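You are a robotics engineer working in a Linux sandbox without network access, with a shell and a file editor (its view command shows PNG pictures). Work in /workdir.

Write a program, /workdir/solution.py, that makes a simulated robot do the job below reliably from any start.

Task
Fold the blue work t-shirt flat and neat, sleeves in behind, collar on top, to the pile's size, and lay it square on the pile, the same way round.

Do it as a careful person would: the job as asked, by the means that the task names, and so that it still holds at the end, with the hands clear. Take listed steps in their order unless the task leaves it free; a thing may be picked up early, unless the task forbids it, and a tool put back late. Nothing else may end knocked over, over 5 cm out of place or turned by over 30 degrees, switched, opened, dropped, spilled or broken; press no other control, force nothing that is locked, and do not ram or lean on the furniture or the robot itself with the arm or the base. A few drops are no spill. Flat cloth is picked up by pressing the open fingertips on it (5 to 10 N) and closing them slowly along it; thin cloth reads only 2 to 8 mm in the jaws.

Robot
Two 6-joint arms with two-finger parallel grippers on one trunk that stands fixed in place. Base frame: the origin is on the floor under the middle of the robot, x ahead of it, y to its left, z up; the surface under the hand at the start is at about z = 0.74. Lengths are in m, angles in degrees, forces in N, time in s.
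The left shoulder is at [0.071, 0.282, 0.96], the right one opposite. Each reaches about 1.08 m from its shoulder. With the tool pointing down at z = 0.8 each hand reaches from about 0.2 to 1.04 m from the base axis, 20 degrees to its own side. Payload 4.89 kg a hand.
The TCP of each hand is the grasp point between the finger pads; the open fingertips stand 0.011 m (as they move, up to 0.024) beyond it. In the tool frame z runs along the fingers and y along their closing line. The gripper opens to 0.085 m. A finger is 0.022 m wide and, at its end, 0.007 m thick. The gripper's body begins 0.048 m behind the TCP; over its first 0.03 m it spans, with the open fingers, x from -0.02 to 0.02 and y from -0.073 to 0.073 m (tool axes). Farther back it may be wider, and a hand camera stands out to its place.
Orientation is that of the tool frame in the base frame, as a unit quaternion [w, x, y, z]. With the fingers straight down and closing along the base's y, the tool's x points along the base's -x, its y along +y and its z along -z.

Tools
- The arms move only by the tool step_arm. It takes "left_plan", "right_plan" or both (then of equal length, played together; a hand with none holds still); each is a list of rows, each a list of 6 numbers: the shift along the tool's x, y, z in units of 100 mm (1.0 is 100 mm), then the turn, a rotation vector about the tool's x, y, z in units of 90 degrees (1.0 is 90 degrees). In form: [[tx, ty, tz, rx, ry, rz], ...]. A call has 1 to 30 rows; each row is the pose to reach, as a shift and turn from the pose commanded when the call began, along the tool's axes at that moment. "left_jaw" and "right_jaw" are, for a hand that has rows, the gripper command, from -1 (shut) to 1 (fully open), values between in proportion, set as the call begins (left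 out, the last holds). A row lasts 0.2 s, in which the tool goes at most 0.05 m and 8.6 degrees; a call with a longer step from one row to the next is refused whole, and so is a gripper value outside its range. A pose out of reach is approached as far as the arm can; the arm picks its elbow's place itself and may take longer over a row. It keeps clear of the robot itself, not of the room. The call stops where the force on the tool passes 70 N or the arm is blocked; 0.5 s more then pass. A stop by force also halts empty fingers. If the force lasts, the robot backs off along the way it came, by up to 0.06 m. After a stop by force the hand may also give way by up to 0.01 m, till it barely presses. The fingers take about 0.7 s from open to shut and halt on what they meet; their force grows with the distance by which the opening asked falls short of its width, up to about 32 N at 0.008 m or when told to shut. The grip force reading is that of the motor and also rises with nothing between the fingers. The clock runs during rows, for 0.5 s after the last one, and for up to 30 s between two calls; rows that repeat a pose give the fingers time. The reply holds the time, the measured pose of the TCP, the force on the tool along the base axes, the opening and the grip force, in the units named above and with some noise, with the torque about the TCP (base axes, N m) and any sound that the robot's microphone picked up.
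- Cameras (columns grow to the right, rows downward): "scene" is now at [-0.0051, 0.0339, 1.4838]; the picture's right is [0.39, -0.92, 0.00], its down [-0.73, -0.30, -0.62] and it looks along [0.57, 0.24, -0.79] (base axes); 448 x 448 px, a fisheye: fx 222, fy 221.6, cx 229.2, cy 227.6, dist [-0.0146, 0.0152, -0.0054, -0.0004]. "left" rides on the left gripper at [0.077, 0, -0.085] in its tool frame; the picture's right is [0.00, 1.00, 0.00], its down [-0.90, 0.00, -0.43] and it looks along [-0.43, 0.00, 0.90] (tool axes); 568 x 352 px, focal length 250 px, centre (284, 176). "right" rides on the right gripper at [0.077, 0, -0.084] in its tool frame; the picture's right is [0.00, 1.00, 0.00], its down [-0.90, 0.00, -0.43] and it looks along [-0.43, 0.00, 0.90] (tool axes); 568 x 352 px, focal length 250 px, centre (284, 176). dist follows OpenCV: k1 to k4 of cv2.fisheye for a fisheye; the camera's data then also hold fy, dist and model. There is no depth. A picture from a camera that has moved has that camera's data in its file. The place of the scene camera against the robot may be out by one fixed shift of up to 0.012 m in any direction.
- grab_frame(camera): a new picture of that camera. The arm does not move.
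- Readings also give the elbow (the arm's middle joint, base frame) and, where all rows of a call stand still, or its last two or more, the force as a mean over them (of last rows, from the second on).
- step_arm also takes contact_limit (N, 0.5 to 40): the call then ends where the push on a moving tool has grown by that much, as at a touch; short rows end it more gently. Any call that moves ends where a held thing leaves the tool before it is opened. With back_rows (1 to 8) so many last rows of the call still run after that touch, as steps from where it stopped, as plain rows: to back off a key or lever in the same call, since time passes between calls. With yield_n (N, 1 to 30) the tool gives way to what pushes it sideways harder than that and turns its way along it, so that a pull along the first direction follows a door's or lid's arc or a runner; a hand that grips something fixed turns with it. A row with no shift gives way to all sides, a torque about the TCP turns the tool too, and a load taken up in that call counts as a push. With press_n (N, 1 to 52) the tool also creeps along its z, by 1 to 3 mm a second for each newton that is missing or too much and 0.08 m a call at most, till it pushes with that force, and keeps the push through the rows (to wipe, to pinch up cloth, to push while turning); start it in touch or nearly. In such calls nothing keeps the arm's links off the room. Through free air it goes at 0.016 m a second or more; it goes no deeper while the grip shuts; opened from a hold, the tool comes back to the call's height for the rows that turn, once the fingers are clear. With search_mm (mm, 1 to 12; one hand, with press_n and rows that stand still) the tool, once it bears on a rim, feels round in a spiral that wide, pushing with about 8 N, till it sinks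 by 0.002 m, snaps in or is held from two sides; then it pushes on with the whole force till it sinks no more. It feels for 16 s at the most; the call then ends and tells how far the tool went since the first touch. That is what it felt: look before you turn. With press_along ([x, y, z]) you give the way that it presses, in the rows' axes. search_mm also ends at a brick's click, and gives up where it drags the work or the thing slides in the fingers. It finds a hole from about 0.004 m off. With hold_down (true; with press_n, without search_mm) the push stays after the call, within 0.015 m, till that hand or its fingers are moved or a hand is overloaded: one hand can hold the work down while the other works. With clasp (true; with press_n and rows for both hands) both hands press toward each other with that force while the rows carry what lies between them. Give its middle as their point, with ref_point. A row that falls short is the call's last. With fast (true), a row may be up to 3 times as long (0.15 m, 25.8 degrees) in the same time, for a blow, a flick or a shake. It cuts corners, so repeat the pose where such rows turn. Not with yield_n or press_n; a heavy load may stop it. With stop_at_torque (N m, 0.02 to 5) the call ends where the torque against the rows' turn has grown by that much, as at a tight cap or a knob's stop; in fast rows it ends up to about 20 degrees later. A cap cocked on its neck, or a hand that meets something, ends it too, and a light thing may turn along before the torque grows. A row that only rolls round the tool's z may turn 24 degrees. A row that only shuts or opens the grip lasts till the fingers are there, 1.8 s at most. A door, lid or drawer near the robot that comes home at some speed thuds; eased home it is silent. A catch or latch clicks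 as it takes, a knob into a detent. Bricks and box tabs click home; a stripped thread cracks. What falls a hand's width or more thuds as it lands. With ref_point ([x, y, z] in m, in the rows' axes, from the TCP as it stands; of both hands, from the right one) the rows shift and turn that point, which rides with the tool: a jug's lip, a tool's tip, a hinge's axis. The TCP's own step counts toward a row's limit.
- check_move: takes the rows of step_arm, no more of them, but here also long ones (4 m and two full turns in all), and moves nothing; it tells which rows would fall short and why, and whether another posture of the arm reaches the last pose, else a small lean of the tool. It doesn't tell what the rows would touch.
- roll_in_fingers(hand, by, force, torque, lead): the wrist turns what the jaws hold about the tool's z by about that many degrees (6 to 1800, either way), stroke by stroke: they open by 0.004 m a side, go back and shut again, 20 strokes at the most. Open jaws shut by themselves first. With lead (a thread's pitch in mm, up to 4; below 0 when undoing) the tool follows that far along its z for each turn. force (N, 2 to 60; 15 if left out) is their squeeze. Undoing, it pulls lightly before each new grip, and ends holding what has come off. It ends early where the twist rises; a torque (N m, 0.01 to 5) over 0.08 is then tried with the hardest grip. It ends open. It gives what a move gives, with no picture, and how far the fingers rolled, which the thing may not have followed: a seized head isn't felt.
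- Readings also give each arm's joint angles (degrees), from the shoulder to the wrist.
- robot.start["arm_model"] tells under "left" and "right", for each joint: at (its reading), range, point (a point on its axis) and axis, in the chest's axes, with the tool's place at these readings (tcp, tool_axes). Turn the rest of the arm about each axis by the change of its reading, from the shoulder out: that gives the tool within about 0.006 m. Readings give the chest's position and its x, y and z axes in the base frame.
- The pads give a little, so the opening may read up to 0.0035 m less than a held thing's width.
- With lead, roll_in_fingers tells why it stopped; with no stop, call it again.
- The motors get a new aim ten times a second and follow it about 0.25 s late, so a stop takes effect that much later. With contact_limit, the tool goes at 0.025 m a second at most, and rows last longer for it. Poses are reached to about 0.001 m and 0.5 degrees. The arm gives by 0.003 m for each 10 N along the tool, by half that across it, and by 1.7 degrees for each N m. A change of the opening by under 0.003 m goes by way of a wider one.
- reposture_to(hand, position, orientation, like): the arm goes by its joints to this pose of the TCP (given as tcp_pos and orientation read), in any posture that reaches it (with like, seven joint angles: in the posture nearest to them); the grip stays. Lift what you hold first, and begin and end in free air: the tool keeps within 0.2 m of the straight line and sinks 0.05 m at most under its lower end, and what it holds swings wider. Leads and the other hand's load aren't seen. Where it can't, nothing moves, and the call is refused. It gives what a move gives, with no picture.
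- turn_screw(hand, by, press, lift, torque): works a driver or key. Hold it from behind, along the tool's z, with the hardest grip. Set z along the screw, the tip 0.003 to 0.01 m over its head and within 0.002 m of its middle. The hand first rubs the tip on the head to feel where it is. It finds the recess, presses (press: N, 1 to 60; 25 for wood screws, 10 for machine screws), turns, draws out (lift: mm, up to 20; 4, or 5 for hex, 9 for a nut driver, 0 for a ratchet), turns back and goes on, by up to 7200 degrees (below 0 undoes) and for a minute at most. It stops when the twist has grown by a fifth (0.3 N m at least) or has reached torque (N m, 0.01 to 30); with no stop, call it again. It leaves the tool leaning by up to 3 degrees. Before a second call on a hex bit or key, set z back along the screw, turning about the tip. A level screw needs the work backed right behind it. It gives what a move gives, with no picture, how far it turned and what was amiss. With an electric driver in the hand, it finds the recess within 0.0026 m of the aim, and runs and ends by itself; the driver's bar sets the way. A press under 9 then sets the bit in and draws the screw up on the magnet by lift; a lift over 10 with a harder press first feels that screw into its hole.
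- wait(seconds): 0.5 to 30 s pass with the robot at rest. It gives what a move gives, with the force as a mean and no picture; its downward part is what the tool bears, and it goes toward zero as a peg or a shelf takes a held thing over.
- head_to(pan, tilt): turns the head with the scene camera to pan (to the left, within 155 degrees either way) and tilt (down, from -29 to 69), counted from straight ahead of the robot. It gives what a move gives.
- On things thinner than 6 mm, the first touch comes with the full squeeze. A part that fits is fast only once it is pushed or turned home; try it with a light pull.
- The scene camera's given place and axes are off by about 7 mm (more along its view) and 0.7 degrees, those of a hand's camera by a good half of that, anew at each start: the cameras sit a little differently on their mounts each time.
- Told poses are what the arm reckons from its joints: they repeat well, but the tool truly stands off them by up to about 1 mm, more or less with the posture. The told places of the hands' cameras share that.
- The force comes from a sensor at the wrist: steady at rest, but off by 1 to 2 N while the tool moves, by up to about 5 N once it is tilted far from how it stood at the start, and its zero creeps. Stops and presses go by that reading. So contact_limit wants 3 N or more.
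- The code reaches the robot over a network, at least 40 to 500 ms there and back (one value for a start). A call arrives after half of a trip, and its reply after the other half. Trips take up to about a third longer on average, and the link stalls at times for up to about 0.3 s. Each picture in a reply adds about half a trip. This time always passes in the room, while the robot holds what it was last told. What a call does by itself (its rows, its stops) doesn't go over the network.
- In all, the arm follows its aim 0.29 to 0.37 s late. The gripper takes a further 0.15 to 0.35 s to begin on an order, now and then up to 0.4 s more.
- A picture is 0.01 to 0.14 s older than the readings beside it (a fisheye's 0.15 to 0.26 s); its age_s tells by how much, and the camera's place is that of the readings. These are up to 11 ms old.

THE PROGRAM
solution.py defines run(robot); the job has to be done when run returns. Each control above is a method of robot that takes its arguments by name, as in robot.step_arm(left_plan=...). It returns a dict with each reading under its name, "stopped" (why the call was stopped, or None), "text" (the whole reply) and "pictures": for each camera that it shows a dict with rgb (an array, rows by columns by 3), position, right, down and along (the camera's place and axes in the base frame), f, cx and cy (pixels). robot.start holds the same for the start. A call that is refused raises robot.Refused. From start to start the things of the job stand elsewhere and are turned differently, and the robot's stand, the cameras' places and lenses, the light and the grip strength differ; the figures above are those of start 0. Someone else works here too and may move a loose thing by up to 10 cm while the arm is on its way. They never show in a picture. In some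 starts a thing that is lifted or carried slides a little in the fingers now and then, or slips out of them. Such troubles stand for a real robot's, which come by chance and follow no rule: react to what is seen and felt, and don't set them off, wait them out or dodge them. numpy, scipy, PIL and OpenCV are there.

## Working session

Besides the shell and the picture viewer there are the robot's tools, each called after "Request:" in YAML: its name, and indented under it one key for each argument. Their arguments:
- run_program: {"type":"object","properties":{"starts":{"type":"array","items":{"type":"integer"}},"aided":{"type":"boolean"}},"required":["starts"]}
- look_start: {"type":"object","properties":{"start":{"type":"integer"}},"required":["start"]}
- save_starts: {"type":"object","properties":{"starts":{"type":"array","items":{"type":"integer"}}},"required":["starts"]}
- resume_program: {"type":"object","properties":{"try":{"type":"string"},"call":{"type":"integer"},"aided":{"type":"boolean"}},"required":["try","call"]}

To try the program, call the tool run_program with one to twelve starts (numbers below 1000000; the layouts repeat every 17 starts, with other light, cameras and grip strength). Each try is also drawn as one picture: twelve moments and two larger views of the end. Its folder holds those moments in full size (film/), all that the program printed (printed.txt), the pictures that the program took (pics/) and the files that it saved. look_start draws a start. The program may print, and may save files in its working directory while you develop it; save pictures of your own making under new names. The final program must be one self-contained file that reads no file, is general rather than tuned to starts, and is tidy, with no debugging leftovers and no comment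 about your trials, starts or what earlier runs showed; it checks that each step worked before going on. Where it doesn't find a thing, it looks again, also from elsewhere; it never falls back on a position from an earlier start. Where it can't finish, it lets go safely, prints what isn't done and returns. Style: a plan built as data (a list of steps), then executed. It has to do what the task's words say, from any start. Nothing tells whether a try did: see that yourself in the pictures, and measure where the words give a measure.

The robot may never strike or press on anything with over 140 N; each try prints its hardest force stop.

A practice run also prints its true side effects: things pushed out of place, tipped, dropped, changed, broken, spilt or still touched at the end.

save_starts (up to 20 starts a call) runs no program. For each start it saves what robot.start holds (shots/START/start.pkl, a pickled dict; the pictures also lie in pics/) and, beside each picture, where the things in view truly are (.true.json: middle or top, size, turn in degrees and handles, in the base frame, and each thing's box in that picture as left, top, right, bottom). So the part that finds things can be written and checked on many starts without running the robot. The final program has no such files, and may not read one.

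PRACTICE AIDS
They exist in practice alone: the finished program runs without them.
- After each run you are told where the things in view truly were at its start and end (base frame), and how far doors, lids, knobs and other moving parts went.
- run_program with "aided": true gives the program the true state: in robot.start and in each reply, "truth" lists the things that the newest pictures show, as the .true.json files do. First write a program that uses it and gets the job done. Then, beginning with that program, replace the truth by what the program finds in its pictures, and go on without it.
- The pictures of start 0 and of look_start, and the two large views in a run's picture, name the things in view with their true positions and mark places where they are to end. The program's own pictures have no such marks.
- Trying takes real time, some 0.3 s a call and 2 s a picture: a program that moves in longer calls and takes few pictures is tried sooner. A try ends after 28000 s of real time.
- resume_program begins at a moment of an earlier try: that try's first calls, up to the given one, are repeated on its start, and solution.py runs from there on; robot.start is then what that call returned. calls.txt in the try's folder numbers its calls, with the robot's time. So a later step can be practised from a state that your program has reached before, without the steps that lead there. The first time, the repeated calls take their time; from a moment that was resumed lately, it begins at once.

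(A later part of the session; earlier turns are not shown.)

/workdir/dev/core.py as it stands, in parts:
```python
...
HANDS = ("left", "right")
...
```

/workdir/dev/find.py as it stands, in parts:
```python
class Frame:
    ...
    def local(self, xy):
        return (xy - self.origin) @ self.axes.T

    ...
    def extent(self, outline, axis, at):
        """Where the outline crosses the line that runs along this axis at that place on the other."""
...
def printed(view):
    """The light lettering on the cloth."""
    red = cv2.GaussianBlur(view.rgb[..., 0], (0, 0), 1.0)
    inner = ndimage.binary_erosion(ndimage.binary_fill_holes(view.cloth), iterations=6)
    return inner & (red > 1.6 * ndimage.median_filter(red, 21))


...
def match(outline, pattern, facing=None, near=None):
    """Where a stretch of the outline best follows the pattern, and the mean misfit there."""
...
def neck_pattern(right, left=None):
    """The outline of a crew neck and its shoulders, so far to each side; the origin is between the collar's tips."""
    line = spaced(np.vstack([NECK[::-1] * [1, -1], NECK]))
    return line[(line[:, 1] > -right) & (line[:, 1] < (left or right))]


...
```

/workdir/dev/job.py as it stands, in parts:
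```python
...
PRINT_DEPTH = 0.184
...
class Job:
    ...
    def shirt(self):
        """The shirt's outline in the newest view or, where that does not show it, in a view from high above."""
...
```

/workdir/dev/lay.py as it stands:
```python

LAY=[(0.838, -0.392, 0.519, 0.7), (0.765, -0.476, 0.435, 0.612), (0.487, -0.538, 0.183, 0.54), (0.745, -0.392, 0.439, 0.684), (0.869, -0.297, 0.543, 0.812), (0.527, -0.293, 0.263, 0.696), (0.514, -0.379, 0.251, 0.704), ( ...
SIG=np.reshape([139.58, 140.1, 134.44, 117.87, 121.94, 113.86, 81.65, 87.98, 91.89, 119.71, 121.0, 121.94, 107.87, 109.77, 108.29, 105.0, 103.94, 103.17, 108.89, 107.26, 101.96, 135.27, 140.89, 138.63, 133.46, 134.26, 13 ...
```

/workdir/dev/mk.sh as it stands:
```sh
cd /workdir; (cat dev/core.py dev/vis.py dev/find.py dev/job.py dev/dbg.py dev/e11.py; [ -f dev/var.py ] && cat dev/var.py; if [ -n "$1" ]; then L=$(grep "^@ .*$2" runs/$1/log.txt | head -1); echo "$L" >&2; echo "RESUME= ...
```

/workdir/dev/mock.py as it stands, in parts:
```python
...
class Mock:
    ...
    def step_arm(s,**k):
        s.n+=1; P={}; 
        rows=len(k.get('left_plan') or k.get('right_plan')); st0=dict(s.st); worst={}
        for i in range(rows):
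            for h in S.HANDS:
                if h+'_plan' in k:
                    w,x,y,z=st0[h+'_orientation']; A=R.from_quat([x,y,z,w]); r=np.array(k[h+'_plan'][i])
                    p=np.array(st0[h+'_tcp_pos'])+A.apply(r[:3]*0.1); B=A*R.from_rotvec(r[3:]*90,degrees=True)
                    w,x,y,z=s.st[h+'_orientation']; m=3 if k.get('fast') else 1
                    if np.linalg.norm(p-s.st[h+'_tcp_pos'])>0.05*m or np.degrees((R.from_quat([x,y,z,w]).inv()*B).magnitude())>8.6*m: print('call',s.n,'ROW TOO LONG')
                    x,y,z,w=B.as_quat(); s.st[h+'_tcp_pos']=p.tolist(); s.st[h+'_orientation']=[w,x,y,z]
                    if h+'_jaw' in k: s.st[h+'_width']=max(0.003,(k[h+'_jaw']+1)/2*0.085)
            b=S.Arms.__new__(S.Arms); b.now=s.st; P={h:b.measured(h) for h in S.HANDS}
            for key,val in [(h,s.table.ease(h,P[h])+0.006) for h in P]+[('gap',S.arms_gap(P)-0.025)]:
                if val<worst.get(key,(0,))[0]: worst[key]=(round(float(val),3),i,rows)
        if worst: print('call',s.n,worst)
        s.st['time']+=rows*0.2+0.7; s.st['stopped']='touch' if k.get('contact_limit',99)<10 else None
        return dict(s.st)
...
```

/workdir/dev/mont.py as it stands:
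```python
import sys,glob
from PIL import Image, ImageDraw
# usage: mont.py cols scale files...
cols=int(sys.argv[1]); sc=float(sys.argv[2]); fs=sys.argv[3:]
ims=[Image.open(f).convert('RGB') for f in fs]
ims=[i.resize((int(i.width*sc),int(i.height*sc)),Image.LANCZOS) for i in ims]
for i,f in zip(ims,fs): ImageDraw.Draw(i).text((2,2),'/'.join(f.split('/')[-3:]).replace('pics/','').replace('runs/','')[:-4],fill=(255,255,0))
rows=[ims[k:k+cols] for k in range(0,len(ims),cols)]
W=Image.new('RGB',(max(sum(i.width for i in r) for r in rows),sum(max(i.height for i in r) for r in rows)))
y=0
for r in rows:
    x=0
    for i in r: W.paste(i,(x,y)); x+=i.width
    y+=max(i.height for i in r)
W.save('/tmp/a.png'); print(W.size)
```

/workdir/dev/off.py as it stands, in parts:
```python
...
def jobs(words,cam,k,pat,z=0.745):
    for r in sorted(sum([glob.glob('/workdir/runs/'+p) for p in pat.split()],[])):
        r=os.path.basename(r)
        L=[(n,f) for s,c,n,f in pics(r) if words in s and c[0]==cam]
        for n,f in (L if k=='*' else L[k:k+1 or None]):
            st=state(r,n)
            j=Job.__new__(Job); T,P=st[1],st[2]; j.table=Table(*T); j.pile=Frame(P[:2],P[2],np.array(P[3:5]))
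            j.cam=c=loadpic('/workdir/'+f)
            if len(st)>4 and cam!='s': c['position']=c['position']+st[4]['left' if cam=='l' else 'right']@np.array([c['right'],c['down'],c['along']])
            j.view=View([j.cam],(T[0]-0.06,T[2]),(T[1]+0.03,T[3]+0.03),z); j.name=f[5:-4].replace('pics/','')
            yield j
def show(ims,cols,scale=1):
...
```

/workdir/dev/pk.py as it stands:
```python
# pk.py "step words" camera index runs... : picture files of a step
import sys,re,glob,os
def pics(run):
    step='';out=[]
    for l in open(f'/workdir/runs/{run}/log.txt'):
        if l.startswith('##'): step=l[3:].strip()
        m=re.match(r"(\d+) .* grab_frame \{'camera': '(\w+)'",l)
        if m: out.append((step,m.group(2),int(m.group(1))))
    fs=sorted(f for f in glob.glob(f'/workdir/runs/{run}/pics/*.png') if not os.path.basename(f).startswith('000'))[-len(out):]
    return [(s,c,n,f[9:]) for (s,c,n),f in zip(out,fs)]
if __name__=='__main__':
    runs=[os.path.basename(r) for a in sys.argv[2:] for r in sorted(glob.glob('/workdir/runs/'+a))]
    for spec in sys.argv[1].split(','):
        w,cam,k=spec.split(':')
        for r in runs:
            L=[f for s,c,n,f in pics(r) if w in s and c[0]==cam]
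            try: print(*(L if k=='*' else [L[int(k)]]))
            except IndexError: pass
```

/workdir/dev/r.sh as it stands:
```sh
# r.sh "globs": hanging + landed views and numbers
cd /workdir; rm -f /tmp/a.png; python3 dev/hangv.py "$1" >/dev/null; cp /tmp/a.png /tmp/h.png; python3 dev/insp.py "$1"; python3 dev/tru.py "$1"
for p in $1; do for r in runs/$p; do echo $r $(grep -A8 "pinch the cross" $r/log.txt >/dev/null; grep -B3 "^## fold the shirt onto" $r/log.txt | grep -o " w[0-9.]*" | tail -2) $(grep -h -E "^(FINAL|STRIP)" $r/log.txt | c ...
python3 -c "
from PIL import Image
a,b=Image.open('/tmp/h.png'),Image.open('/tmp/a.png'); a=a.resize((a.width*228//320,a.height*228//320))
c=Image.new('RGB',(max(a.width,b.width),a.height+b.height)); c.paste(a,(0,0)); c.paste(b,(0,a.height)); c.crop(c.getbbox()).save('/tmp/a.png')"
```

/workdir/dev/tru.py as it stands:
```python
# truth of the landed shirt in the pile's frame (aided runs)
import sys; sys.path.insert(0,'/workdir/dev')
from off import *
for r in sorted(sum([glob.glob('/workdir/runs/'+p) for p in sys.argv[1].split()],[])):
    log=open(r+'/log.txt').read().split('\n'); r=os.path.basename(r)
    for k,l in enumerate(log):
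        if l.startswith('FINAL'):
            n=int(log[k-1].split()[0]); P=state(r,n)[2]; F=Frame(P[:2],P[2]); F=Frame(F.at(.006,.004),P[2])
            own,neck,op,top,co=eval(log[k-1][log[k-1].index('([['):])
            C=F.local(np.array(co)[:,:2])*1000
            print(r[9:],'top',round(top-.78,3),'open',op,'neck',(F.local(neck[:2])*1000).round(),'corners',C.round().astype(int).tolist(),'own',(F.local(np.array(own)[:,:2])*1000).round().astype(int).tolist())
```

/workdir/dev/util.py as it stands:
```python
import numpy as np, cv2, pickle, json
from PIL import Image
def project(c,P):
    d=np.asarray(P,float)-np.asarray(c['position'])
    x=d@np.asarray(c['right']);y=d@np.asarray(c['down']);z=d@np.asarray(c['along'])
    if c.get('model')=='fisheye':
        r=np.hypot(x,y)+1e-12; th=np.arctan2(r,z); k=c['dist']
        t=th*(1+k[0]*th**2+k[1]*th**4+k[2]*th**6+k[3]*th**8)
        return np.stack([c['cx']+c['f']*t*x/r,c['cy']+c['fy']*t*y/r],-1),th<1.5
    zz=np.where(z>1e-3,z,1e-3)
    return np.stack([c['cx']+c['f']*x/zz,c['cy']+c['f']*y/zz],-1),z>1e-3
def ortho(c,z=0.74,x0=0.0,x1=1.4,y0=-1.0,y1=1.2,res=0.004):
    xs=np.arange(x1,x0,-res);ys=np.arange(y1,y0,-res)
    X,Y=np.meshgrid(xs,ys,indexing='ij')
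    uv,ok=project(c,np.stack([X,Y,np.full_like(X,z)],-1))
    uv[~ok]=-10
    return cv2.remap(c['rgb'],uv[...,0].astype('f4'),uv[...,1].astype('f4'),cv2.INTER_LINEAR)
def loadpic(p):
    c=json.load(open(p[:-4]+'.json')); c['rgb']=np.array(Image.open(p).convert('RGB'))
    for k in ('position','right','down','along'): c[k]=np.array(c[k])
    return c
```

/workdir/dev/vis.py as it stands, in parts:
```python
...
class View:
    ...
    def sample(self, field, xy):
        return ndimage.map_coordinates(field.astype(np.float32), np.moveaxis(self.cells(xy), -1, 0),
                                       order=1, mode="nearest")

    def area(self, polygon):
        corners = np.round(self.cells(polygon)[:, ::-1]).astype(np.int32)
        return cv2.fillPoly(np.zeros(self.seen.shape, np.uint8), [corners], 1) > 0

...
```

```bash
cd /workdir; sed -i 's/max(0.003,/max(0.006,/' dev/mock.py;  python3 dev/m11.py | grep -v -E "lean1|calls|TILT|dev" | tr '\n' ' ' | sed 's/layout/\nL/g; s/  */ /g'
```

```text
L 0 slide [-0.14 0.05] 0 push 0 0.12 push 1 -0.09 
L 1 slide [-0.15 0.11] 0 push 0 0.15 push 1 -0.11 
L 2 slide [0.1 0.12] 0 push 0 -0.11 push 1 -0.11 
L 3 slide [-0.14 0.05] 0 push 0 0.15 push 1 -0.02 
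L 4 slide [-0.15 -0.04] 0 push 0 0.16 
L 5 slide [0.05 0.01] 0 push 0 -0.05 
L 6 slide [0.07 0.03] 0 push 0 -0.06 push 1 -0.05 
L 7 slide [-0.16 0.1 ] 0 push 0 0.14 push 1 -0.12 
L 8 slide [-0.15 -0.27] 10 push 1 0.265 push 0 0.166 push 1 0.029 
L 9 slide [-0.09 -0.01] 0 push 0 0.09 push 1 -0.02 
L 10 slide [ 0.08 -0. ] 0 push 0 -0.08 
L 11 
L 12 slide [-0.07 0.02] 0 push 0 0.07 push 1 -0.02 
L 13 slide [-0.04 0.05] 0 push 1 -0.06 push 0 0.03 
L 14 slide [0.09 0.16] 10 push 1 -0.17 push 0 -0.07 
L 15 slide [0.07 0.02] 0 push 0 -0.07 
L 16 slide [-0.12 -0.13] 0 push 0 0.13 push 1 0.12 
```

```bash
cd /workdir; cp dev/job.py dev/job_035.py; sh dev/mk.sh
```

```text
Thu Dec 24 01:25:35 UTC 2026
```

Request:
run_program:
  starts: [234,235,236,237,238,239,240,241,242,245,246,250]

```text
start 234: the program ran to its end; ended at 567 s after 329 calls; force stops 0; side effects: none; picture: runs/035_start234/film.png
truly, at the start (base frame, m): blue work t-shirt middle [0.714, -0.026, 0.781], its own corners (two of the hem, then the upper outer ends) [[0.571, -0.016, 0.742], [0.709, -0.008, 0.741], [0.648, -0.121, 0.743], [0.627, 0.034, 0.741]], the middle of its top edge [0.851, -0.001, 0.749], 13% lying open; folded work t-shirt middle [0.777, -0.33, 0.769], turned -80.0 degrees; folded work t-shirt middle [0.782, -0.329, 0.749], turned -82.0 degrees
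truly, at the end (base frame, m): blue work t-shirt middle [0.769, -0.335, 0.793], its own corners (two of the hem, then the upper outer ends) [[0.885, -0.25, 0.79], [0.924, -0.373, 0.782], [0.848, -0.344, 0.794], [0.866, -0.303, 0.799]], the middle of its top edge [0.947, -0.293, 0.781], 29% lying open
{}
Could not check the folded shirt: it overhangs
The shirt lies folded on the pile.

start 235: the program ran to its end; ended at 775 s after 398 calls; force stops 0; side effects: none; picture: runs/035_start235/film.png
truly, at the start (base frame, m): blue work t-shirt middle [0.373, -0.162, 0.781], its own corners (two of the hem, then the upper outer ends) [[0.235, -0.125, 0.742], [0.372, -0.143, 0.741], [0.29, -0.242, 0.743], [0.3, -0.087, 0.741]], the middle of its top edge [0.513, -0.164, 0.749], 13% lying open; folded work t-shirt middle [0.502, -0.54, 0.769], turned -106.0 degrees; folded work t-shirt middle [0.502, -0.542, 0.749], turned -108.0 degrees
truly, at the end (base frame, m): blue work t-shirt middle [0.57, 0.137, 0.767], its own corners (two of the hem, then the upper outer ends) [[0.534, 0.089, 0.741], [0.423, 0.096, 0.745], [0.528, 0.186, 0.769], [0.528, 0.093, 0.741]], the middle of its top edge [0.538, -0.088, 0.742], 20% lying open; folded work t-shirt middle [0.495, -0.53, 0.769], turned -106.0 degrees; folded work t-shirt middle [0.502, -0.529, 0.749], turned -107.0 degrees
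{}
Could not check the folded shirt: it overhangs
Could not pinch the cross fold: the sides are not folded in evenly
Could not spread the shirt by its sleeves: the hem does not come to lie open
Not done: spread the shirt by its sleeves; pinch the hem; lay the shirt out face up; pinch the shoulder on the first fold line; turn the shirt sideways; pinch the hem on the first fold line; fold the first side in behind; pinch the second fold line; fold the second side in behind; pinch the cross fold; fold the shirt onto the pile; check the folded shirt

start 236: the program ran to its end; ended at 816 s after 398 calls; force stops 0; side effects: none; picture: runs/035_start236/film.png
truly, at the start (base frame, m): blue work t-shirt middle [0.478, -0.057, 0.781], its own corners (two of the hem, then the upper outer ends) [[0.338, -0.034, 0.742], [0.476, -0.039, 0.741], [0.405, -0.145, 0.743], [0.398, 0.011, 0.741]], the middle of its top edge [0.617, -0.044, 0.749], 13% lying open; folded work t-shirt middle [0.512, -0.346, 0.769], turned -70.0 degrees; folded work t-shirt middle [0.516, -0.355, 0.749], turned -73.0 degrees
truly, at the end (base frame, m): blue work t-shirt middle [0.541, 0.185, 0.778], its own corners (two of the hem, then the upper outer ends) [[0.583, 0.241, 0.827], [0.561, 0.046, 0.769], [0.622, 0.181, 0.755], [0.47, 0.144, 0.741]], the middle of its top edge [0.629, 0.244, 0.742], 15% lying open; folded work t-shirt middle [0.507, -0.348, 0.769], turned -72.0 degrees; folded work t-shirt middle [0.517, -0.357, 0.749], turned -73.0 degrees
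{}
Could not check the folded shirt: it overhangs
Could not check the folded shirt: it is off the middle
Could not pinch the shoulder by the collar: the fingers hold too little cloth
Could not shake the shirt out by its hem: stopped in row 6 (left hand): the held thing left the tool; the commanded pose is now the measured one
Not done: shake the shirt out by its hem; lay the shirt out face up; pinch the shoulder on the first fold line; turn the shirt sideways; pinch the hem on the first fold line; fold the first side in behind; pinch the second fold line; fold the second side in behind; pinch the cross fold; fold the shirt onto the pile; check the folded shirt

start 237: the program ran to its end; ended at 317 s after 189 calls; force stops 0; side effects: none; picture: runs/035_start237/film.png
truly, at the start (base frame, m): blue work t-shirt middle [0.668, 0.182, 0.781], its own corners (two of the hem, then the upper outer ends) [[0.527, 0.197, 0.742], [0.665, 0.2, 0.741], [0.6, 0.09, 0.743], [0.585, 0.245, 0.741]], the middle of its top edge [0.807, 0.202, 0.749], 13% lying open; folded work t-shirt middle [0.845, -0.133, 0.769], turned -85.0 degrees; folded work t-shirt middle [0.85, -0.136, 0.749], turned -88.0 degrees
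truly, at the end (base frame, m): blue work t-shirt middle [0.825, -0.13, 0.794], its own corners (two of the hem, then the upper outer ends) [[0.926, -0.041, 0.785], [0.956, -0.209, 0.782], [0.913, -0.155, 0.785], [0.911, -0.115, 0.791]], the middle of its top edge [1.013, -0.098, 0.781], 30% lying open
{}
The shirt lies folded on the pile.

start 238: the program ran to its end; ended at 318 s after 188 calls; force stops 0; side effects: none; picture: runs/035_start238/film.png
truly, at the start (base frame, m): blue work t-shirt middle [0.715, 0.051, 0.781], its own corners (two of the hem, then the upper outer ends) [[0.584, 0.108, 0.742], [0.717, 0.069, 0.741], [0.622, -0.017, 0.743], [0.654, 0.136, 0.741]], the middle of its top edge [0.853, 0.029, 0.749], 13% lying open
truly, at the end (base frame, m): blue work t-shirt middle [0.836, -0.404, 0.793], its own corners (two of the hem, then the upper outer ends) [[0.94, -0.269, 0.786], [0.977, -0.434, 0.782], [0.912, -0.371, 0.784], [0.931, -0.379, 0.798]], the middle of its top edge [1.005, -0.339, 0.781], 28% lying open
{}
The shirt lies folded on the pile.

start 239: the program ran to its end; ended at 323 s after 191 calls; force stops 0; side effects: none; picture: runs/035_start239/film.png
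truly, at the start (base frame, m): blue work t-shirt middle [0.686, -0.116, 0.781], its own corners (two of the hem, then the upper outer ends) [[0.576, -0.026, 0.742], [0.693, -0.1, 0.741], [0.578, -0.156, 0.743], [0.651, -0.018, 0.741]], the middle of its top edge [0.813, -0.176, 0.749], 13% lying open; folded work t-shirt middle [0.765, -0.476, 0.769], turned -91.0 degrees; folded work t-shirt middle [0.771, -0.486, 0.749], turned -94.0 degrees
truly, at the end (base frame, m): blue work t-shirt middle [0.753, -0.483, 0.792], its own corners (two of the hem, then the upper outer ends) [[0.873, -0.418, 0.787], [0.871, -0.531, 0.781], [0.848, -0.491, 0.784], [0.846, -0.492, 0.799]], the middle of its top edge [0.941, -0.474, 0.781], 30% lying open
{}
The shirt lies folded on the pile.

start 240: the program ran to its end; ended at 301 s after 188 calls; force stops 0; side effects: none; picture: runs/035_start240/film.png
truly, at the start (base frame, m): blue work t-shirt middle [0.408, -0.195, 0.781], its own corners (two of the hem, then the upper outer ends) [[0.283, -0.127, 0.742], [0.412, -0.177, 0.741], [0.309, -0.254, 0.743], [0.354, -0.105, 0.741]], the middle of its top edge [0.544, -0.229, 0.749], 13% lying open; folded work t-shirt middle [0.487, -0.538, 0.769], turned -84.0 degrees; folded work t-shirt middle [0.492, -0.539, 0.749], turned -87.0 degrees
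truly, at the end (base frame, m): blue work t-shirt middle [0.461, -0.542, 0.793], its own corners (two of the hem, then the upper outer ends) [[0.567, -0.441, 0.781], [0.592, -0.572, 0.781], [0.549, -0.549, 0.784], [0.561, -0.515, 0.795]], the middle of its top edge [0.651, -0.52, 0.781], 30% lying open; folded work t-shirt middle [0.484, -0.541, 0.769], turned -84.0 degrees; folded work t-shirt middle [0.494, -0.535, 0.749], turned -85.0 degrees
{}
The shirt lies folded on the pile.

start 241: the program ran to its end; ended at 321 s after 187 calls; force stops 0; side effects: none; picture: runs/035_start241/film.png
truly, at the start (base frame, m): blue work t-shirt middle [0.706, -0.01, 0.781], its own corners (two of the hem, then the upper outer ends) [[0.566, 0.014, 0.742], [0.704, 0.008, 0.741], [0.632, -0.098, 0.743], [0.627, 0.059, 0.741]], the middle of its top edge [0.846, 0.001, 0.749], 13% lying open; folded work t-shirt middle [0.745, -0.392, 0.769], turned -100.0 degrees; folded work t-shirt middle [0.748, -0.4, 0.749], turned -103.0 degrees
truly, at the end (base frame, m): blue work t-shirt middle [0.729, -0.395, 0.793], its own corners (two of the hem, then the upper outer ends) [[0.846, -0.352, 0.794], [0.854, -0.477, 0.781], [0.813, -0.427, 0.792], [0.814, -0.39, 0.795]], the middle of its top edge [0.911, -0.423, 0.781], 29% lying open
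{}
The shirt lies folded on the pile.

start 242: the program ran to its end; ended at 301 s after 187 calls; force stops 0; side effects: none; picture: runs/035_start242/film.png
truly, at the start (base frame, m): blue work t-shirt middle [0.799, 0.089, 0.781], its own corners (two of the hem, then the upper outer ends) [[0.657, 0.08, 0.742], [0.792, 0.106, 0.741], [0.747, -0.014, 0.743], [0.706, 0.137, 0.741]], the middle of its top edge [0.932, 0.132, 0.749], 13% lying open; folded work t-shirt middle [0.869, -0.297, 0.769], turned -71.0 degrees; folded work t-shirt middle [0.873, -0.306, 0.749], turned -74.0 degrees
truly, at the end (base frame, m): blue work t-shirt middle [0.866, -0.312, 0.793], its own corners (two of the hem, then the upper outer ends) [[0.962, -0.211, 0.793], [1.021, -0.31, 0.783], [0.951, -0.292, 0.784], [0.953, -0.295, 0.803]], the middle of its top edge [1.037, -0.242, 0.781], 28% lying open
{}
The shirt lies folded on the pile.

start 245: the program ran to its end; ended at 379 s after 187 calls; force stops 0; side effects: none; picture: runs/035_start245/film.png
truly, at the start (base frame, m): blue work t-shirt middle [0.741, 0.06, 0.781], its own corners (two of the hem, then the upper outer ends) [[0.608, 0.11, 0.742], [0.742, 0.078, 0.741], [0.652, -0.013, 0.743], [0.676, 0.142, 0.741]], the middle of its top edge [0.881, 0.046, 0.749], 13% lying open
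truly, at the end (base frame, m): blue work t-shirt middle [0.859, -0.424, 0.792], its own corners (two of the hem, then the upper outer ends) [[0.963, -0.293, 0.784], [1.006, -0.452, 0.782], [0.946, -0.397, 0.788], [0.953, -0.382, 0.801]], the middle of its top edge [1.046, -0.398, 0.781], 30% lying open
{}
The shirt lies folded on the pile.

start 246: the program ran to its end; ended at 389 s after 196 calls; force stops 0; side effects: none; picture: runs/035_start246/film.png
truly, at the start (base frame, m): blue work t-shirt middle [0.824, 0.298, 0.781], its own corners (two of the hem, then the upper outer ends) [[0.701, 0.37, 0.742], [0.828, 0.316, 0.741], [0.723, 0.242, 0.743], [0.773, 0.39, 0.741]], the middle of its top edge [0.958, 0.26, 0.749], 13% lying open
truly, at the end (base frame, m): blue work t-shirt middle [0.825, -0.053, 0.792], its own corners (two of the hem, then the upper outer ends) [[0.944, 0.021, 0.785], [0.965, -0.101, 0.786], [0.903, -0.066, 0.787], [0.898, -0.049, 0.797]], the middle of its top edge [1.004, -0.083, 0.781], 31% lying open
{}
The shirt lies folded on the pile.

start 250: the program ran to its end; ended at 412 s after 186 calls; force stops 0; side effects: none; picture: runs/035_start250/film.png
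truly, at the start (base frame, m): blue work t-shirt middle [0.707, -0.117, 0.781], its own corners (two of the hem, then the upper outer ends) [[0.579, -0.054, 0.742], [0.71, -0.099, 0.741], [0.611, -0.18, 0.743], [0.65, -0.029, 0.741]], the middle of its top edge [0.844, -0.145, 0.749], 13% lying open; folded work t-shirt middle [0.709, -0.379, 0.769], turned -87.0 degrees; folded work t-shirt middle [0.714, -0.384, 0.749], turned -89.0 degrees
truly, at the end (base frame, m): blue work t-shirt middle [0.689, -0.383, 0.794], its own corners (two of the hem, then the upper outer ends) [[0.817, -0.335, 0.787], [0.823, -0.42, 0.783], [0.757, -0.399, 0.784], [0.765, -0.415, 0.803]], the middle of its top edge [0.871, -0.365, 0.781], 28% lying open
{}
The shirt lies folded on the pile.
```

```bash
cd /workdir; sh dev/r.sh "035_*" 2>&1 | grep -v -E "Traceback|File|own|ValueError|\^"; python3 dev/insp.py "035_*" >/dev/null
```

```text
035_start234 [-0.18  -0.143] [0.179 0.161] [0.359 0.304] print [0.009 0.   ] [0.014 0.135] -1 crease 30 7.1
035_start234 [-0.179 -0.147] [0.188 0.15 ] [0.367 0.298] print [0.012 0.   ] [0.013 0.138] 0 crease 41 6.8
035_start235 [-0.179 -0.137] [0.198 0.161] [0.377 0.298] print [0.018 0.007] [0.016 0.135] -3 crease 128 9.7
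035_start236 [-0.18  -0.134] [0.185 0.166] [0.365 0.3  ] print [ 0.006 -0.001] [0.016 0.134] -2 crease 239 9.2
035_start236 [-0.18  -0.145] [0.181 0.158] [0.361 0.302] print [0.029 0.046] [0.015 0.135] 2 crease 308 9.4
035_start237 [-0.179 -0.146] [0.193 0.143] [0.372 0.289] print [ 0.027 -0.012] [0.018 0.133] 4 crease 13 6.7
035_start238 [-0.185 -0.141] [0.18  0.144] [0.365 0.285] print [ 0.014 -0.005] [0.015 0.124] 2 crease 66 8.5
035_start239 [-0.184 -0.143] [0.186 0.146] [0.37  0.289] print [ 0.022 -0.006] [0.013 0.133] 1 crease 5 7.0
035_start240 [-0.183 -0.14 ] [0.189 0.152] [0.372 0.292] print [ 0.01  -0.005] [0.014 0.133] 0 crease 10 6.7
035_start241 [-0.187 -0.15 ] [0.179 0.146] [0.366 0.295] print [ 0.01  -0.011] [0.017 0.137] 3 crease 135 8.1
035_start242 [-0.182 -0.138] [0.185 0.142] [0.367 0.28 ] print [ 0.019 -0.01 ] [0.013 0.138] -1 crease 146 7.6
035_start245 [-0.182 -0.147] [0.194 0.146] [0.376 0.294] print [ 0.016 -0.018] [0.014 0.136] 2 crease 47 7.4
035_start246 [-0.186 -0.136] [0.173 0.151] [0.359 0.287] print [ 0.008 -0.016] [0.018 0.135] 3 crease 8 7.0
035_start250 [-0.184 -0.135] [0.178 0.143] [0.362 0.278] print [ 0.01  -0.001] [0.014 0.135] 0 crease 53 7.8
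runs/035_start234 w0.0068 w0.0068 STRIP 0.24769002139907714 0.272648413374 FINAL 0.97 1.02 0.26 0.1 STRIP 0.26261698109173004 0.280103562117 FINAL 0.77 0.57 0.4 0.0
runs/035_start235 w0.0061 w0.0063 STRIP 0.26167751763700625 0.275005654452 FINAL 0.74 1.0 0.64 0.46 STRIP 0.21975183823898153 0.262561209490
runs/035_start236 w0.0073 w0.0067 STRIP 0.2587435348662046 0.2753260454661 FINAL 0.89 1.28 0.15 0.54 STRIP 0.2550948949427417 0.2669275952472 FINAL 0.96 0.92 2.21 0.81
runs/035_start237 w0.0068 w0.0068 STRIP 0.26016952237902125 0.280169596847 FINAL 0.48 0.55 0.98 0.0
runs/035_start238 w0.0059 w0.0081 STRIP 0.25751615578410303 0.275062481648 FINAL 0.41 0.31 0.43 0.21
runs/035_start239 w0.0077 w0.008 STRIP 0.26258377748139083 0.277529768795 FINAL 0.48 0.38 0.82 0.0
runs/035_start240 w0.0068 w0.0072 STRIP 0.2600506667723424 0.2764846231621 FINAL 0.67 0.69 0.34 0.0
runs/035_start241 w0.0071 w0.0093 STRIP 0.26503288359846733 0.275032650764 FINAL 0.62 0.48 0.32 0.39
runs/035_start242 w0.0077 w0.0059 STRIP 0.2575947628091644 0.2768527947001 FINAL 0.24 0.23 0.62 0.18
runs/035_start245 w0.0062 w0.0066 STRIP 0.2575144044917377 0.2870511461405 FINAL 0.68 0.59 0.54 0.0
runs/035_start246 w0.0096 w0.0084 STRIP 0.26753777822729274 0.284979577471 FINAL 0.69 0.51 0.47 0.06
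runs/035_start250 w0.0076 w0.0071 STRIP 0.2576121052678498 0.2725682843112 FINAL 0.14 0.21 0.31 0.17
```

View /tmp/a.png

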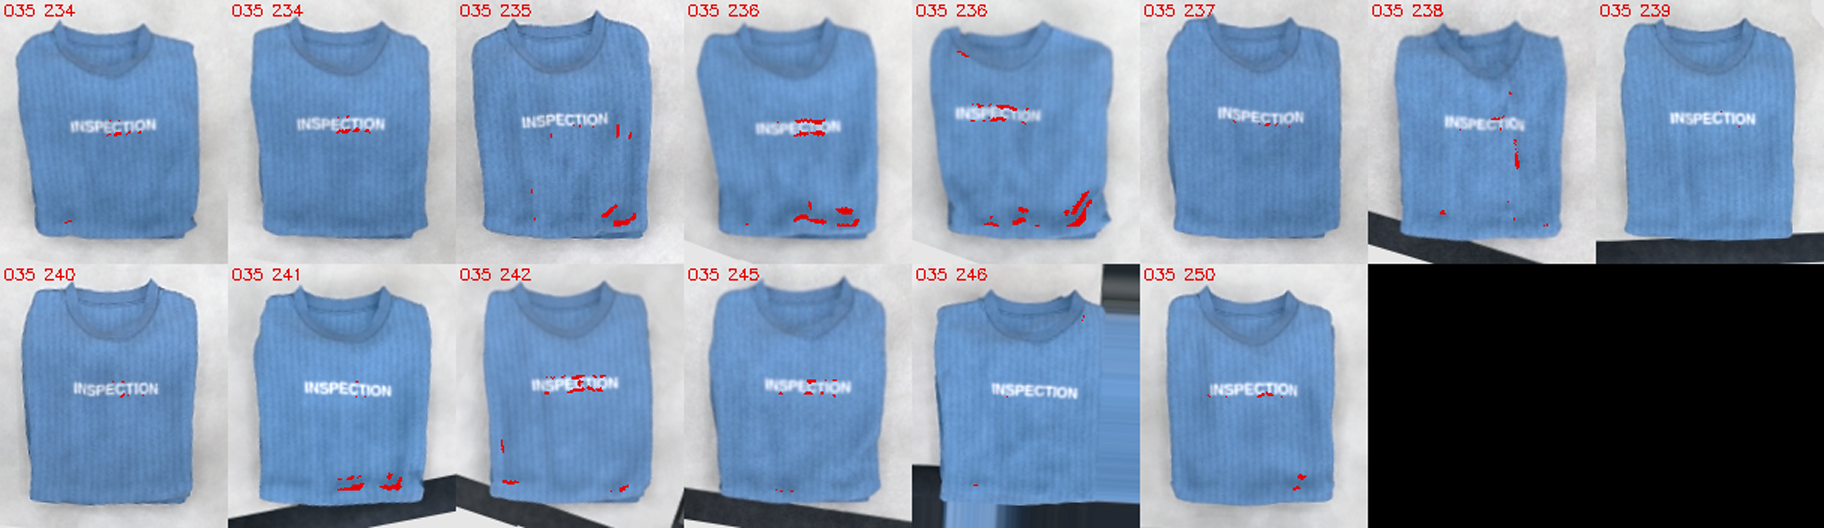

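View /tmp/h.png

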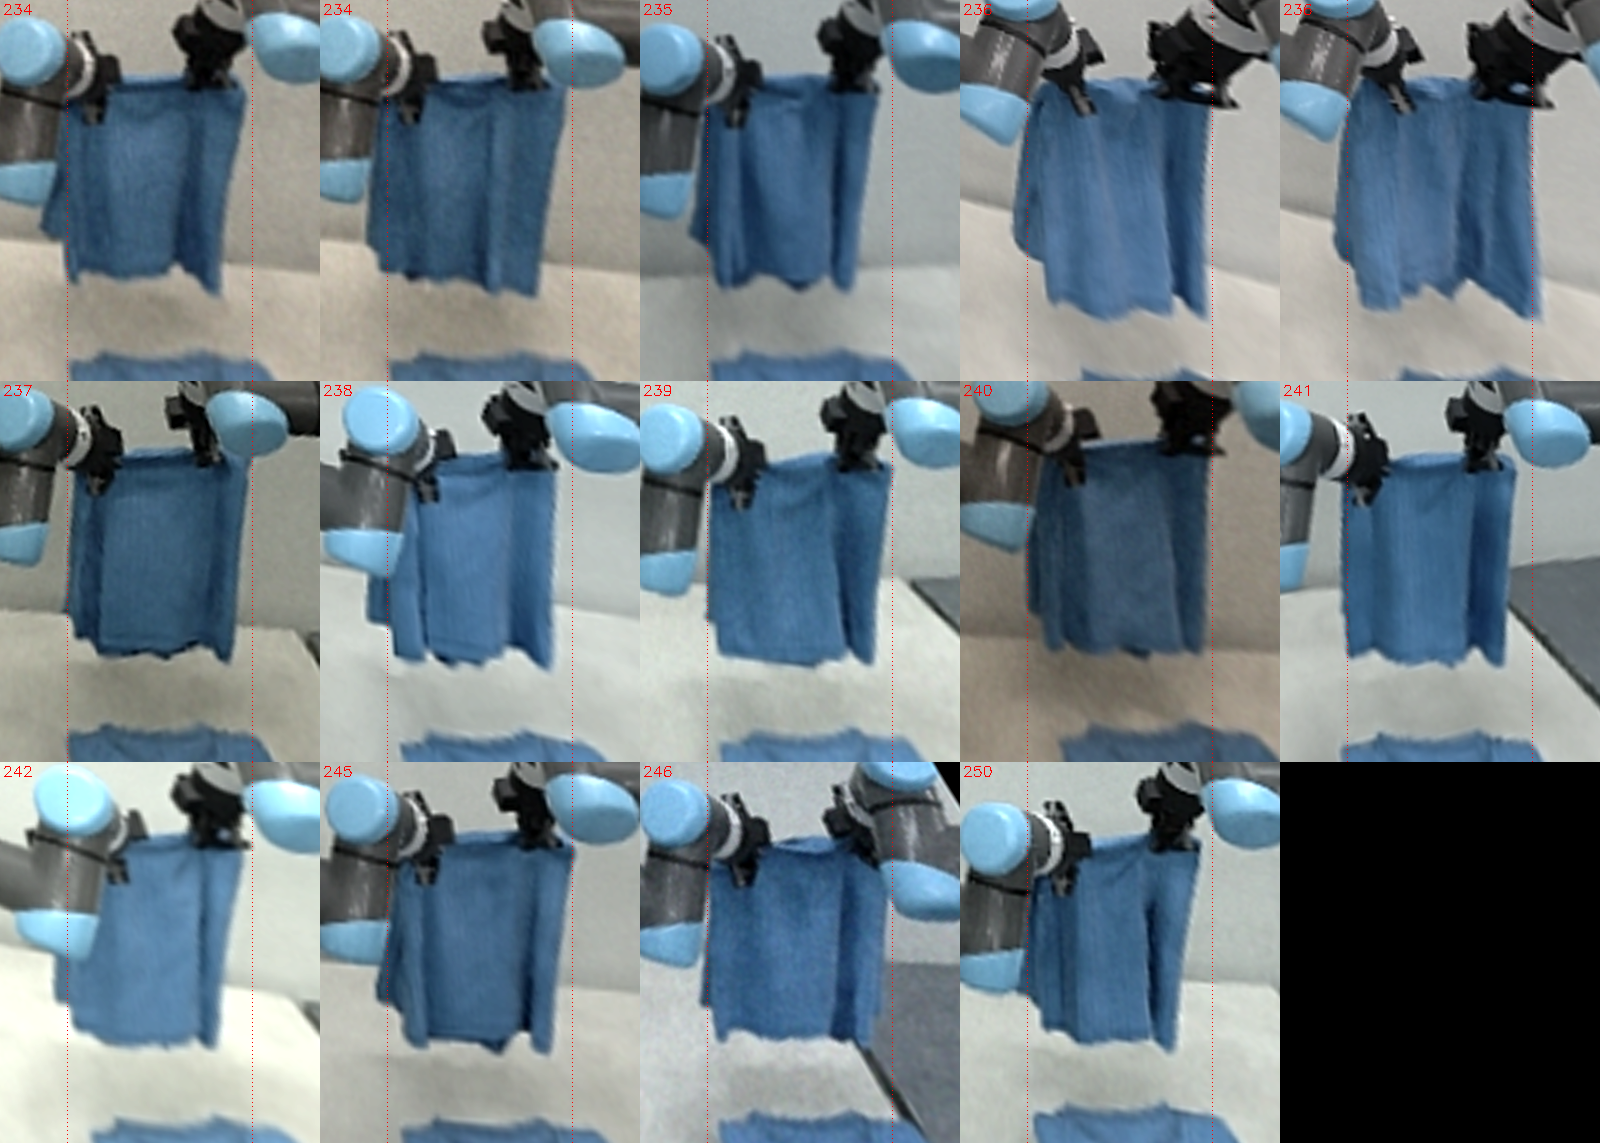

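```bash
cd /workdir; cat dev/after.py; grep -h -E "^(##|NECK|STRIP|FINAL)" runs/035_start235/log.txt | cut -c1-70 | sed -n '20,80p'; rm -f /tmp/a.png; python3 dev/mont.py 6 0.55 $(python3 dev/after.py "by the collar" slr 035_start235 | tr ' ' '\n' | head -36)
```

```text
# after.py "step words" cams run : pictures from the first such step on
import sys; sys.path.insert(0,'/workdir/dev')
from pk import pics
for r in sys.argv[3:]:
    L=pics(r); k=[i for i,p in enumerate(L) if sys.argv[1] in p[0]]
    if k: print(*[f for s,c,n,f in L[k[0]:] if c[0] in sys.argv[2]])
## check the folded shirt
FINAL 0.74 1.0 0.64 0.46
## let go and clear the hands
## see how the shirt lies
## pinch the shoulder by the collar
## let the shirt hang out
## bring the pile within reach of both hands
## spread the shirt from its collar
## pinch the free hem corner
## shake the shirt out by its hem
## lay the shirt out face up
## pinch the shoulder on the first fold line
NECK [0.793 0.183] -0.7114674631997382 0.00905791302339334
## turn the shirt sideways
## pinch the hem on the first fold line
## fold the first side in behind
## pinch the second fold line
## fold the second side in behind
## pinch the cross fold
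STRIP 0.21975183823898153 0.2625612094905737
## let go and clear the hands
## see how the shirt lies
## pinch a corner of the shirt
## let the shirt hang out
## bring the pile within reach of both hands
## spread the shirt by its diagonal
## spread the shirt by its sleeves
## let go and clear the hands
## push the pile back to its place
## let go and clear the hands
(1740, 1423)
```

View /tmp/a.png

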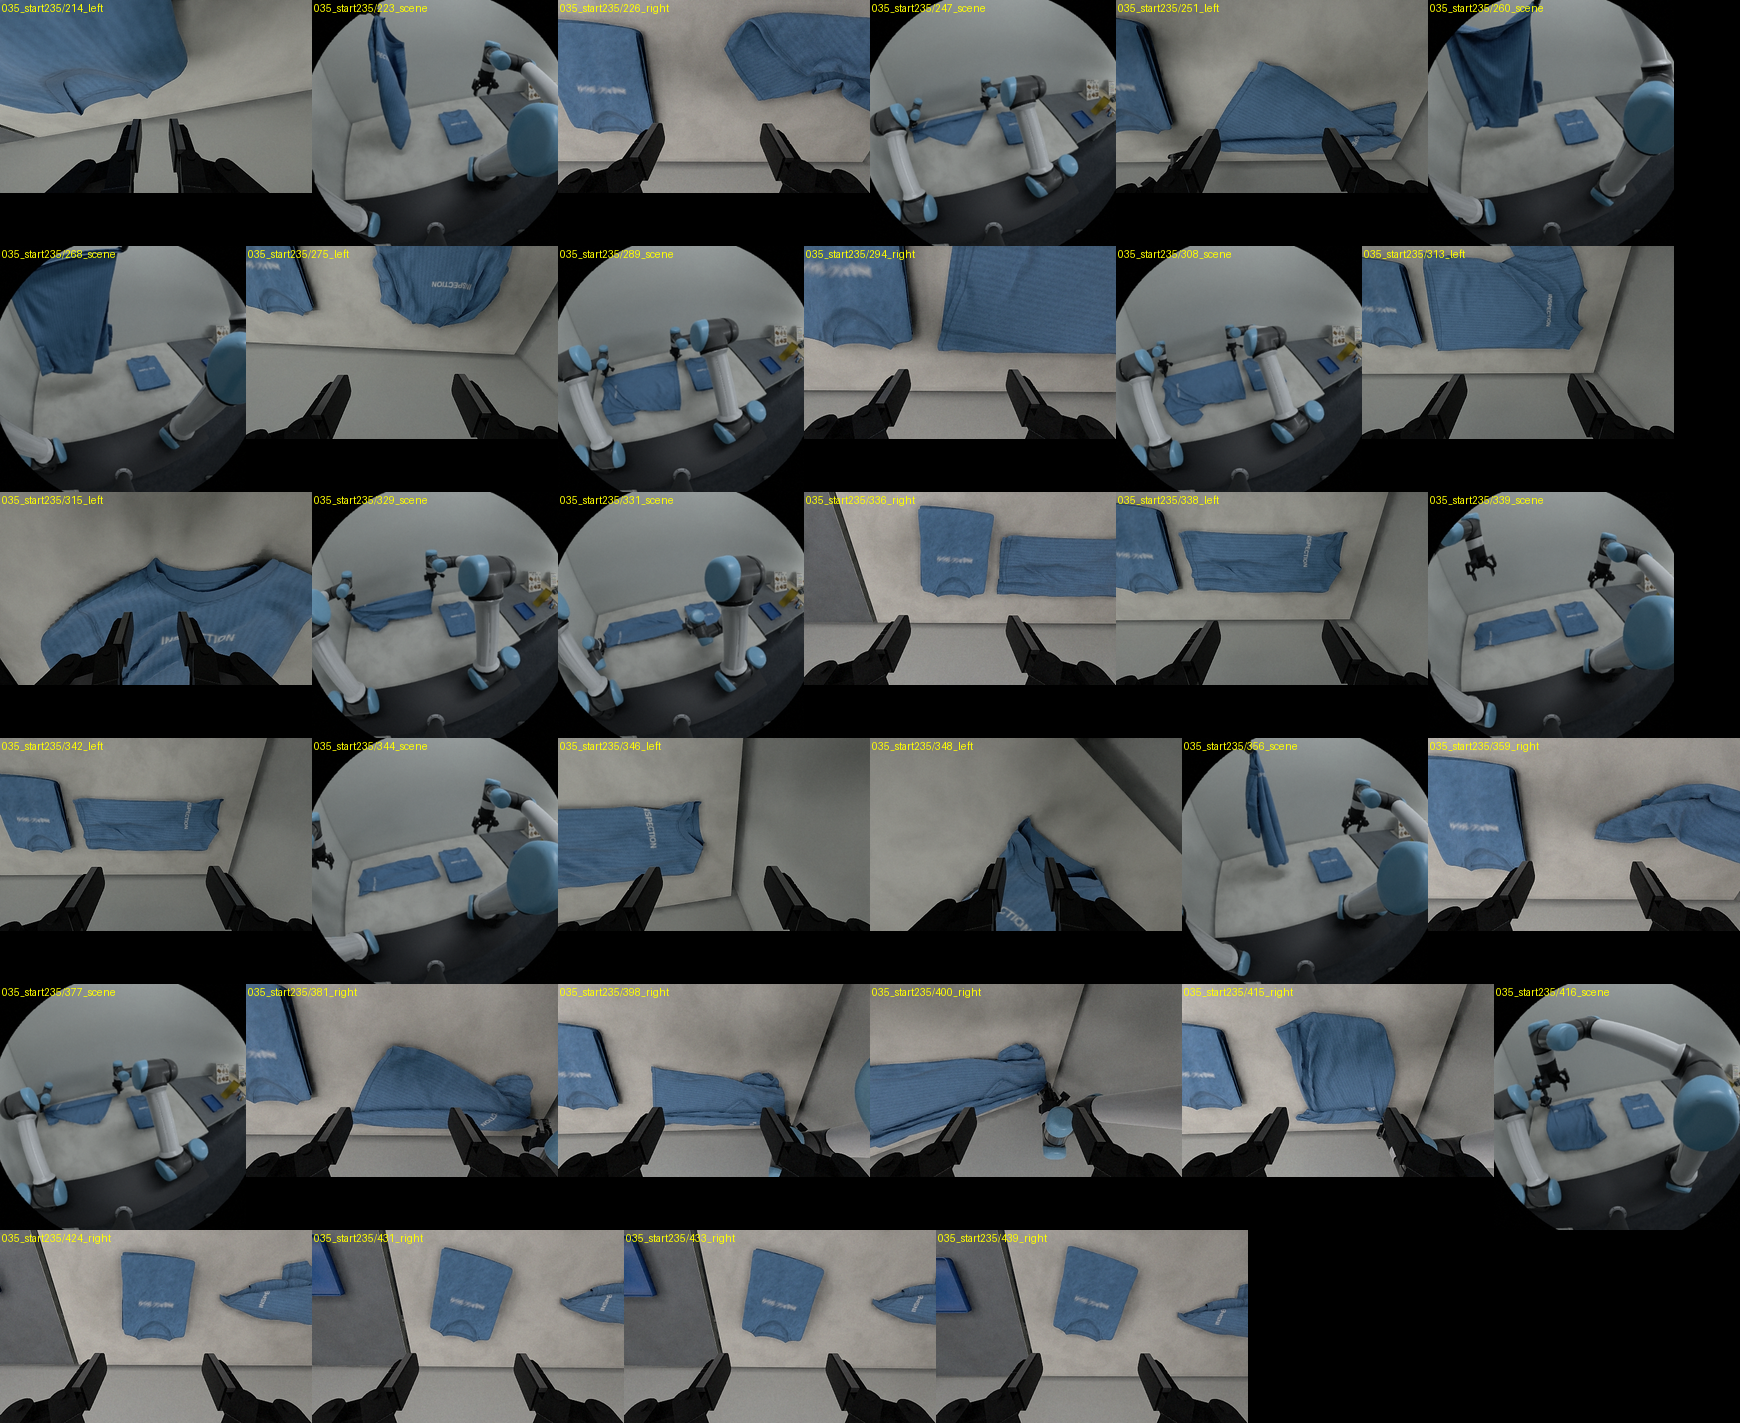

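```bash
cd /workdir; cat > dev/neck.py <<'E'
import sys; sys.path.insert(0,'/workdir/dev')
from off import *
ims=[]
for j in jobs("shoulder on the first","l","*",sys.argv[1],0.745):
    if j.cam['position'][2]<1.1: continue
    j.holding=set(HANDS); v=j.view; o=j.shirt(); L=printed(v)&v.area(o)
    if L.sum()<40: continue
    c=v.xy[L].mean(0); pat=neck_pattern(.18); n,m=match(o,pat,0,c+[PRINT_DEPTH,0])
    g=np.stack(np.meshgrid(np.arange(-.36,.04,.002),np.arange(-.34,.34,.002),indexing='ij'),-1); xy=n.origin+g
    im=np.dstack([v.sample(v.rgb[...,k],xy) for k in range(3)])
    q=np.round((pat@n.axes-g[0,0])/.002).astype(int)[::3]; im[q[:,0],q[:,1]]=[1,0,0]
    s=np.round((np.array([n.extent(o,0,-.118)[1]-.02,-.118])@n.axes-g[0,0])/.002).astype(int); im[s[0]-2:s[0]+3,s[1]-2:s[1]+3]=[1,1,0]
    im=np.ascontiguousarray(im[::-1,::-1]); cv2.putText(im,j.name[:3]+' '+j.name[9:12]+' %.4f'%m+' '+str((n.local(c)*1000).round()),(2,12),0,.42,(1,0,0)); ims.append(im[::-1,::-1])
show(ims,5,1)
E
rm -f /tmp/a.png; python3 dev/neck.py "035_start23* 032_start9[0259]"; for r in 035_start234 035_start235 035_start236 032_start90 032_start92 032_start95 032_start99; do echo $r; grep -B2 "^## lay the shirt out" runs/$r/log.txt | grep step_arm | cut -d'}' -f2 | cut -c1-140; done
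```

```text
035_start234
 l:[0.516, 0.463, 0.789] F[0.3, -0.7, -0.5] w0.004 r:[0.55, 0.047, 0.789] F[0.4, 1.4, -0.3] w0.0024 
 l:[0.613, 0.476, 0.989] F[-0.1, -2.7, -0.2] w0.0044 r:[0.613, 0.033, 0.99] F[0.0, 3.2, -1.2] w0.0028 
 l:[0.498, 0.44, 1.598] F[1.8, -1.4, 1.1] w0.004 r:[0.501, -0.022, 1.599] F[-0.7, -0.8, -1.2] w0.002 
035_start235
 l:[0.408, 0.328, 0.789] F[-0.1, -0.8, 0.0] w0.0048 r:[0.444, -0.088, 0.788] F[-0.1, 0.7, -0.1] w0.0036 
 l:[0.506, 0.341, 0.99] F[-0.7, -3.8, -0.7] w0.0048 r:[0.506, -0.1, 0.99] F[0.1, 4.2, -0.6] w0.004 
 l:[0.498, 0.277, 1.599] F[-1.1, -2.8, -0.6] w0.0032 r:[0.501, -0.193, 1.6] F[-0.2, 1.0, -2.4] w0.0021 
035_start236
 l:[0.408, 0.453, 0.79] F[0.2, -2.6, -0.3] w0.0032 r:[0.438, 0.042, 0.789] F[-0.2, 0.6, 0.2] w0.0043 
 l:[0.504, 0.465, 0.99] F[0.0, -4.0, -1.4] w0.0035 r:[0.503, 0.029, 0.99] F[0.2, 3.9, -0.2] w0.0049 
 l:[0.504, 0.394, 1.6] F[1.5, -2.2, -0.3] w0.0049 r:[0.499, -0.088, 1.601] F[0.8, 1.8, -1.1] w0.0032 
032_start90
 l:[0.406, 0.478, 0.791] F[0.1, -1.6, -0.1] w0.0032 r:[0.433, 0.071, 0.789] F[-0.5, 0.7, -0.6] w0.0032 
 l:[0.5, 0.491, 0.99] F[-0.1, -4.2, -0.5] w0.0032 r:[0.5, 0.058, 0.99] F[0.8, 4.1, -1.2] w0.0036 
 l:[0.499, 0.371, 1.599] F[-0.4, -4.6, -2.2] w0.0036 r:[0.5, -0.028, 1.6] F[1.3, 6.2, -1.7] w0.004 
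 l:[0.5, 0.407, 1.598] F[-0.6, -1.5, -3.0] w0.004 r:[0.501, -0.059, 1.6] F[1.2, 3.0, -1.3] w0.0024 
032_start92
 l:[0.594, 0.437, 0.789] F[0.2, -2.1, -0.8] w0.004 r:[0.634, 0.027, 0.789] F[-0.1, 1.4, -0.6] w0.0043 
 l:[0.694, 0.448, 0.989] F[0.0, -4.8, -0.7] w0.004 r:[0.693, 0.015, 0.99] F[-0.3, 4.3, -1.1] w0.0043 
 l:[0.566, 0.393, 1.6] F[1.5, -1.5, -2.9] w0.0043 r:[0.565, -0.063, 1.6] F[0.5, 1.0, 1.2] w0.0032 
032_start95
 l:[0.411, 0.451, 0.789] F[0.2, -1.3, -0.8] w0.004 r:[0.441, 0.039, 0.79] F[-0.3, 1.3, -0.3] w0.0036 
 l:[0.506, 0.462, 0.99] F[0.0, -3.7, -1.1] w0.004 r:[0.506, 0.027, 0.991] F[-0.3, 3.6, -0.3] w0.004 
 l:[0.5, 0.402, 1.6] F[0.3, -2.2, -1.6] w0.004 r:[0.5, -0.058, 1.6] F[-2.2, 0.1, 0.0] w0.0024 
032_start99
 l:[0.408, 0.343, 0.789] F[0.4, -1.6, -0.4] w0.0036 r:[0.442, -0.073, 0.789] F[-1.0, 2.5, -0.9] w0.0036 
 l:[0.505, 0.356, 0.989] F[0.1, -5.3, -0.4] w0.004 r:[0.505, -0.086, 0.99] F[-0.7, 6.9, -1.6] w0.004 
 l:[0.501, 0.266, 1.598] F[-0.4, -3.1, -0.6] w0.0043 r:[0.5, -0.203, 1.6] F[-3.8, 3.8, -3.6] w0.004 
```

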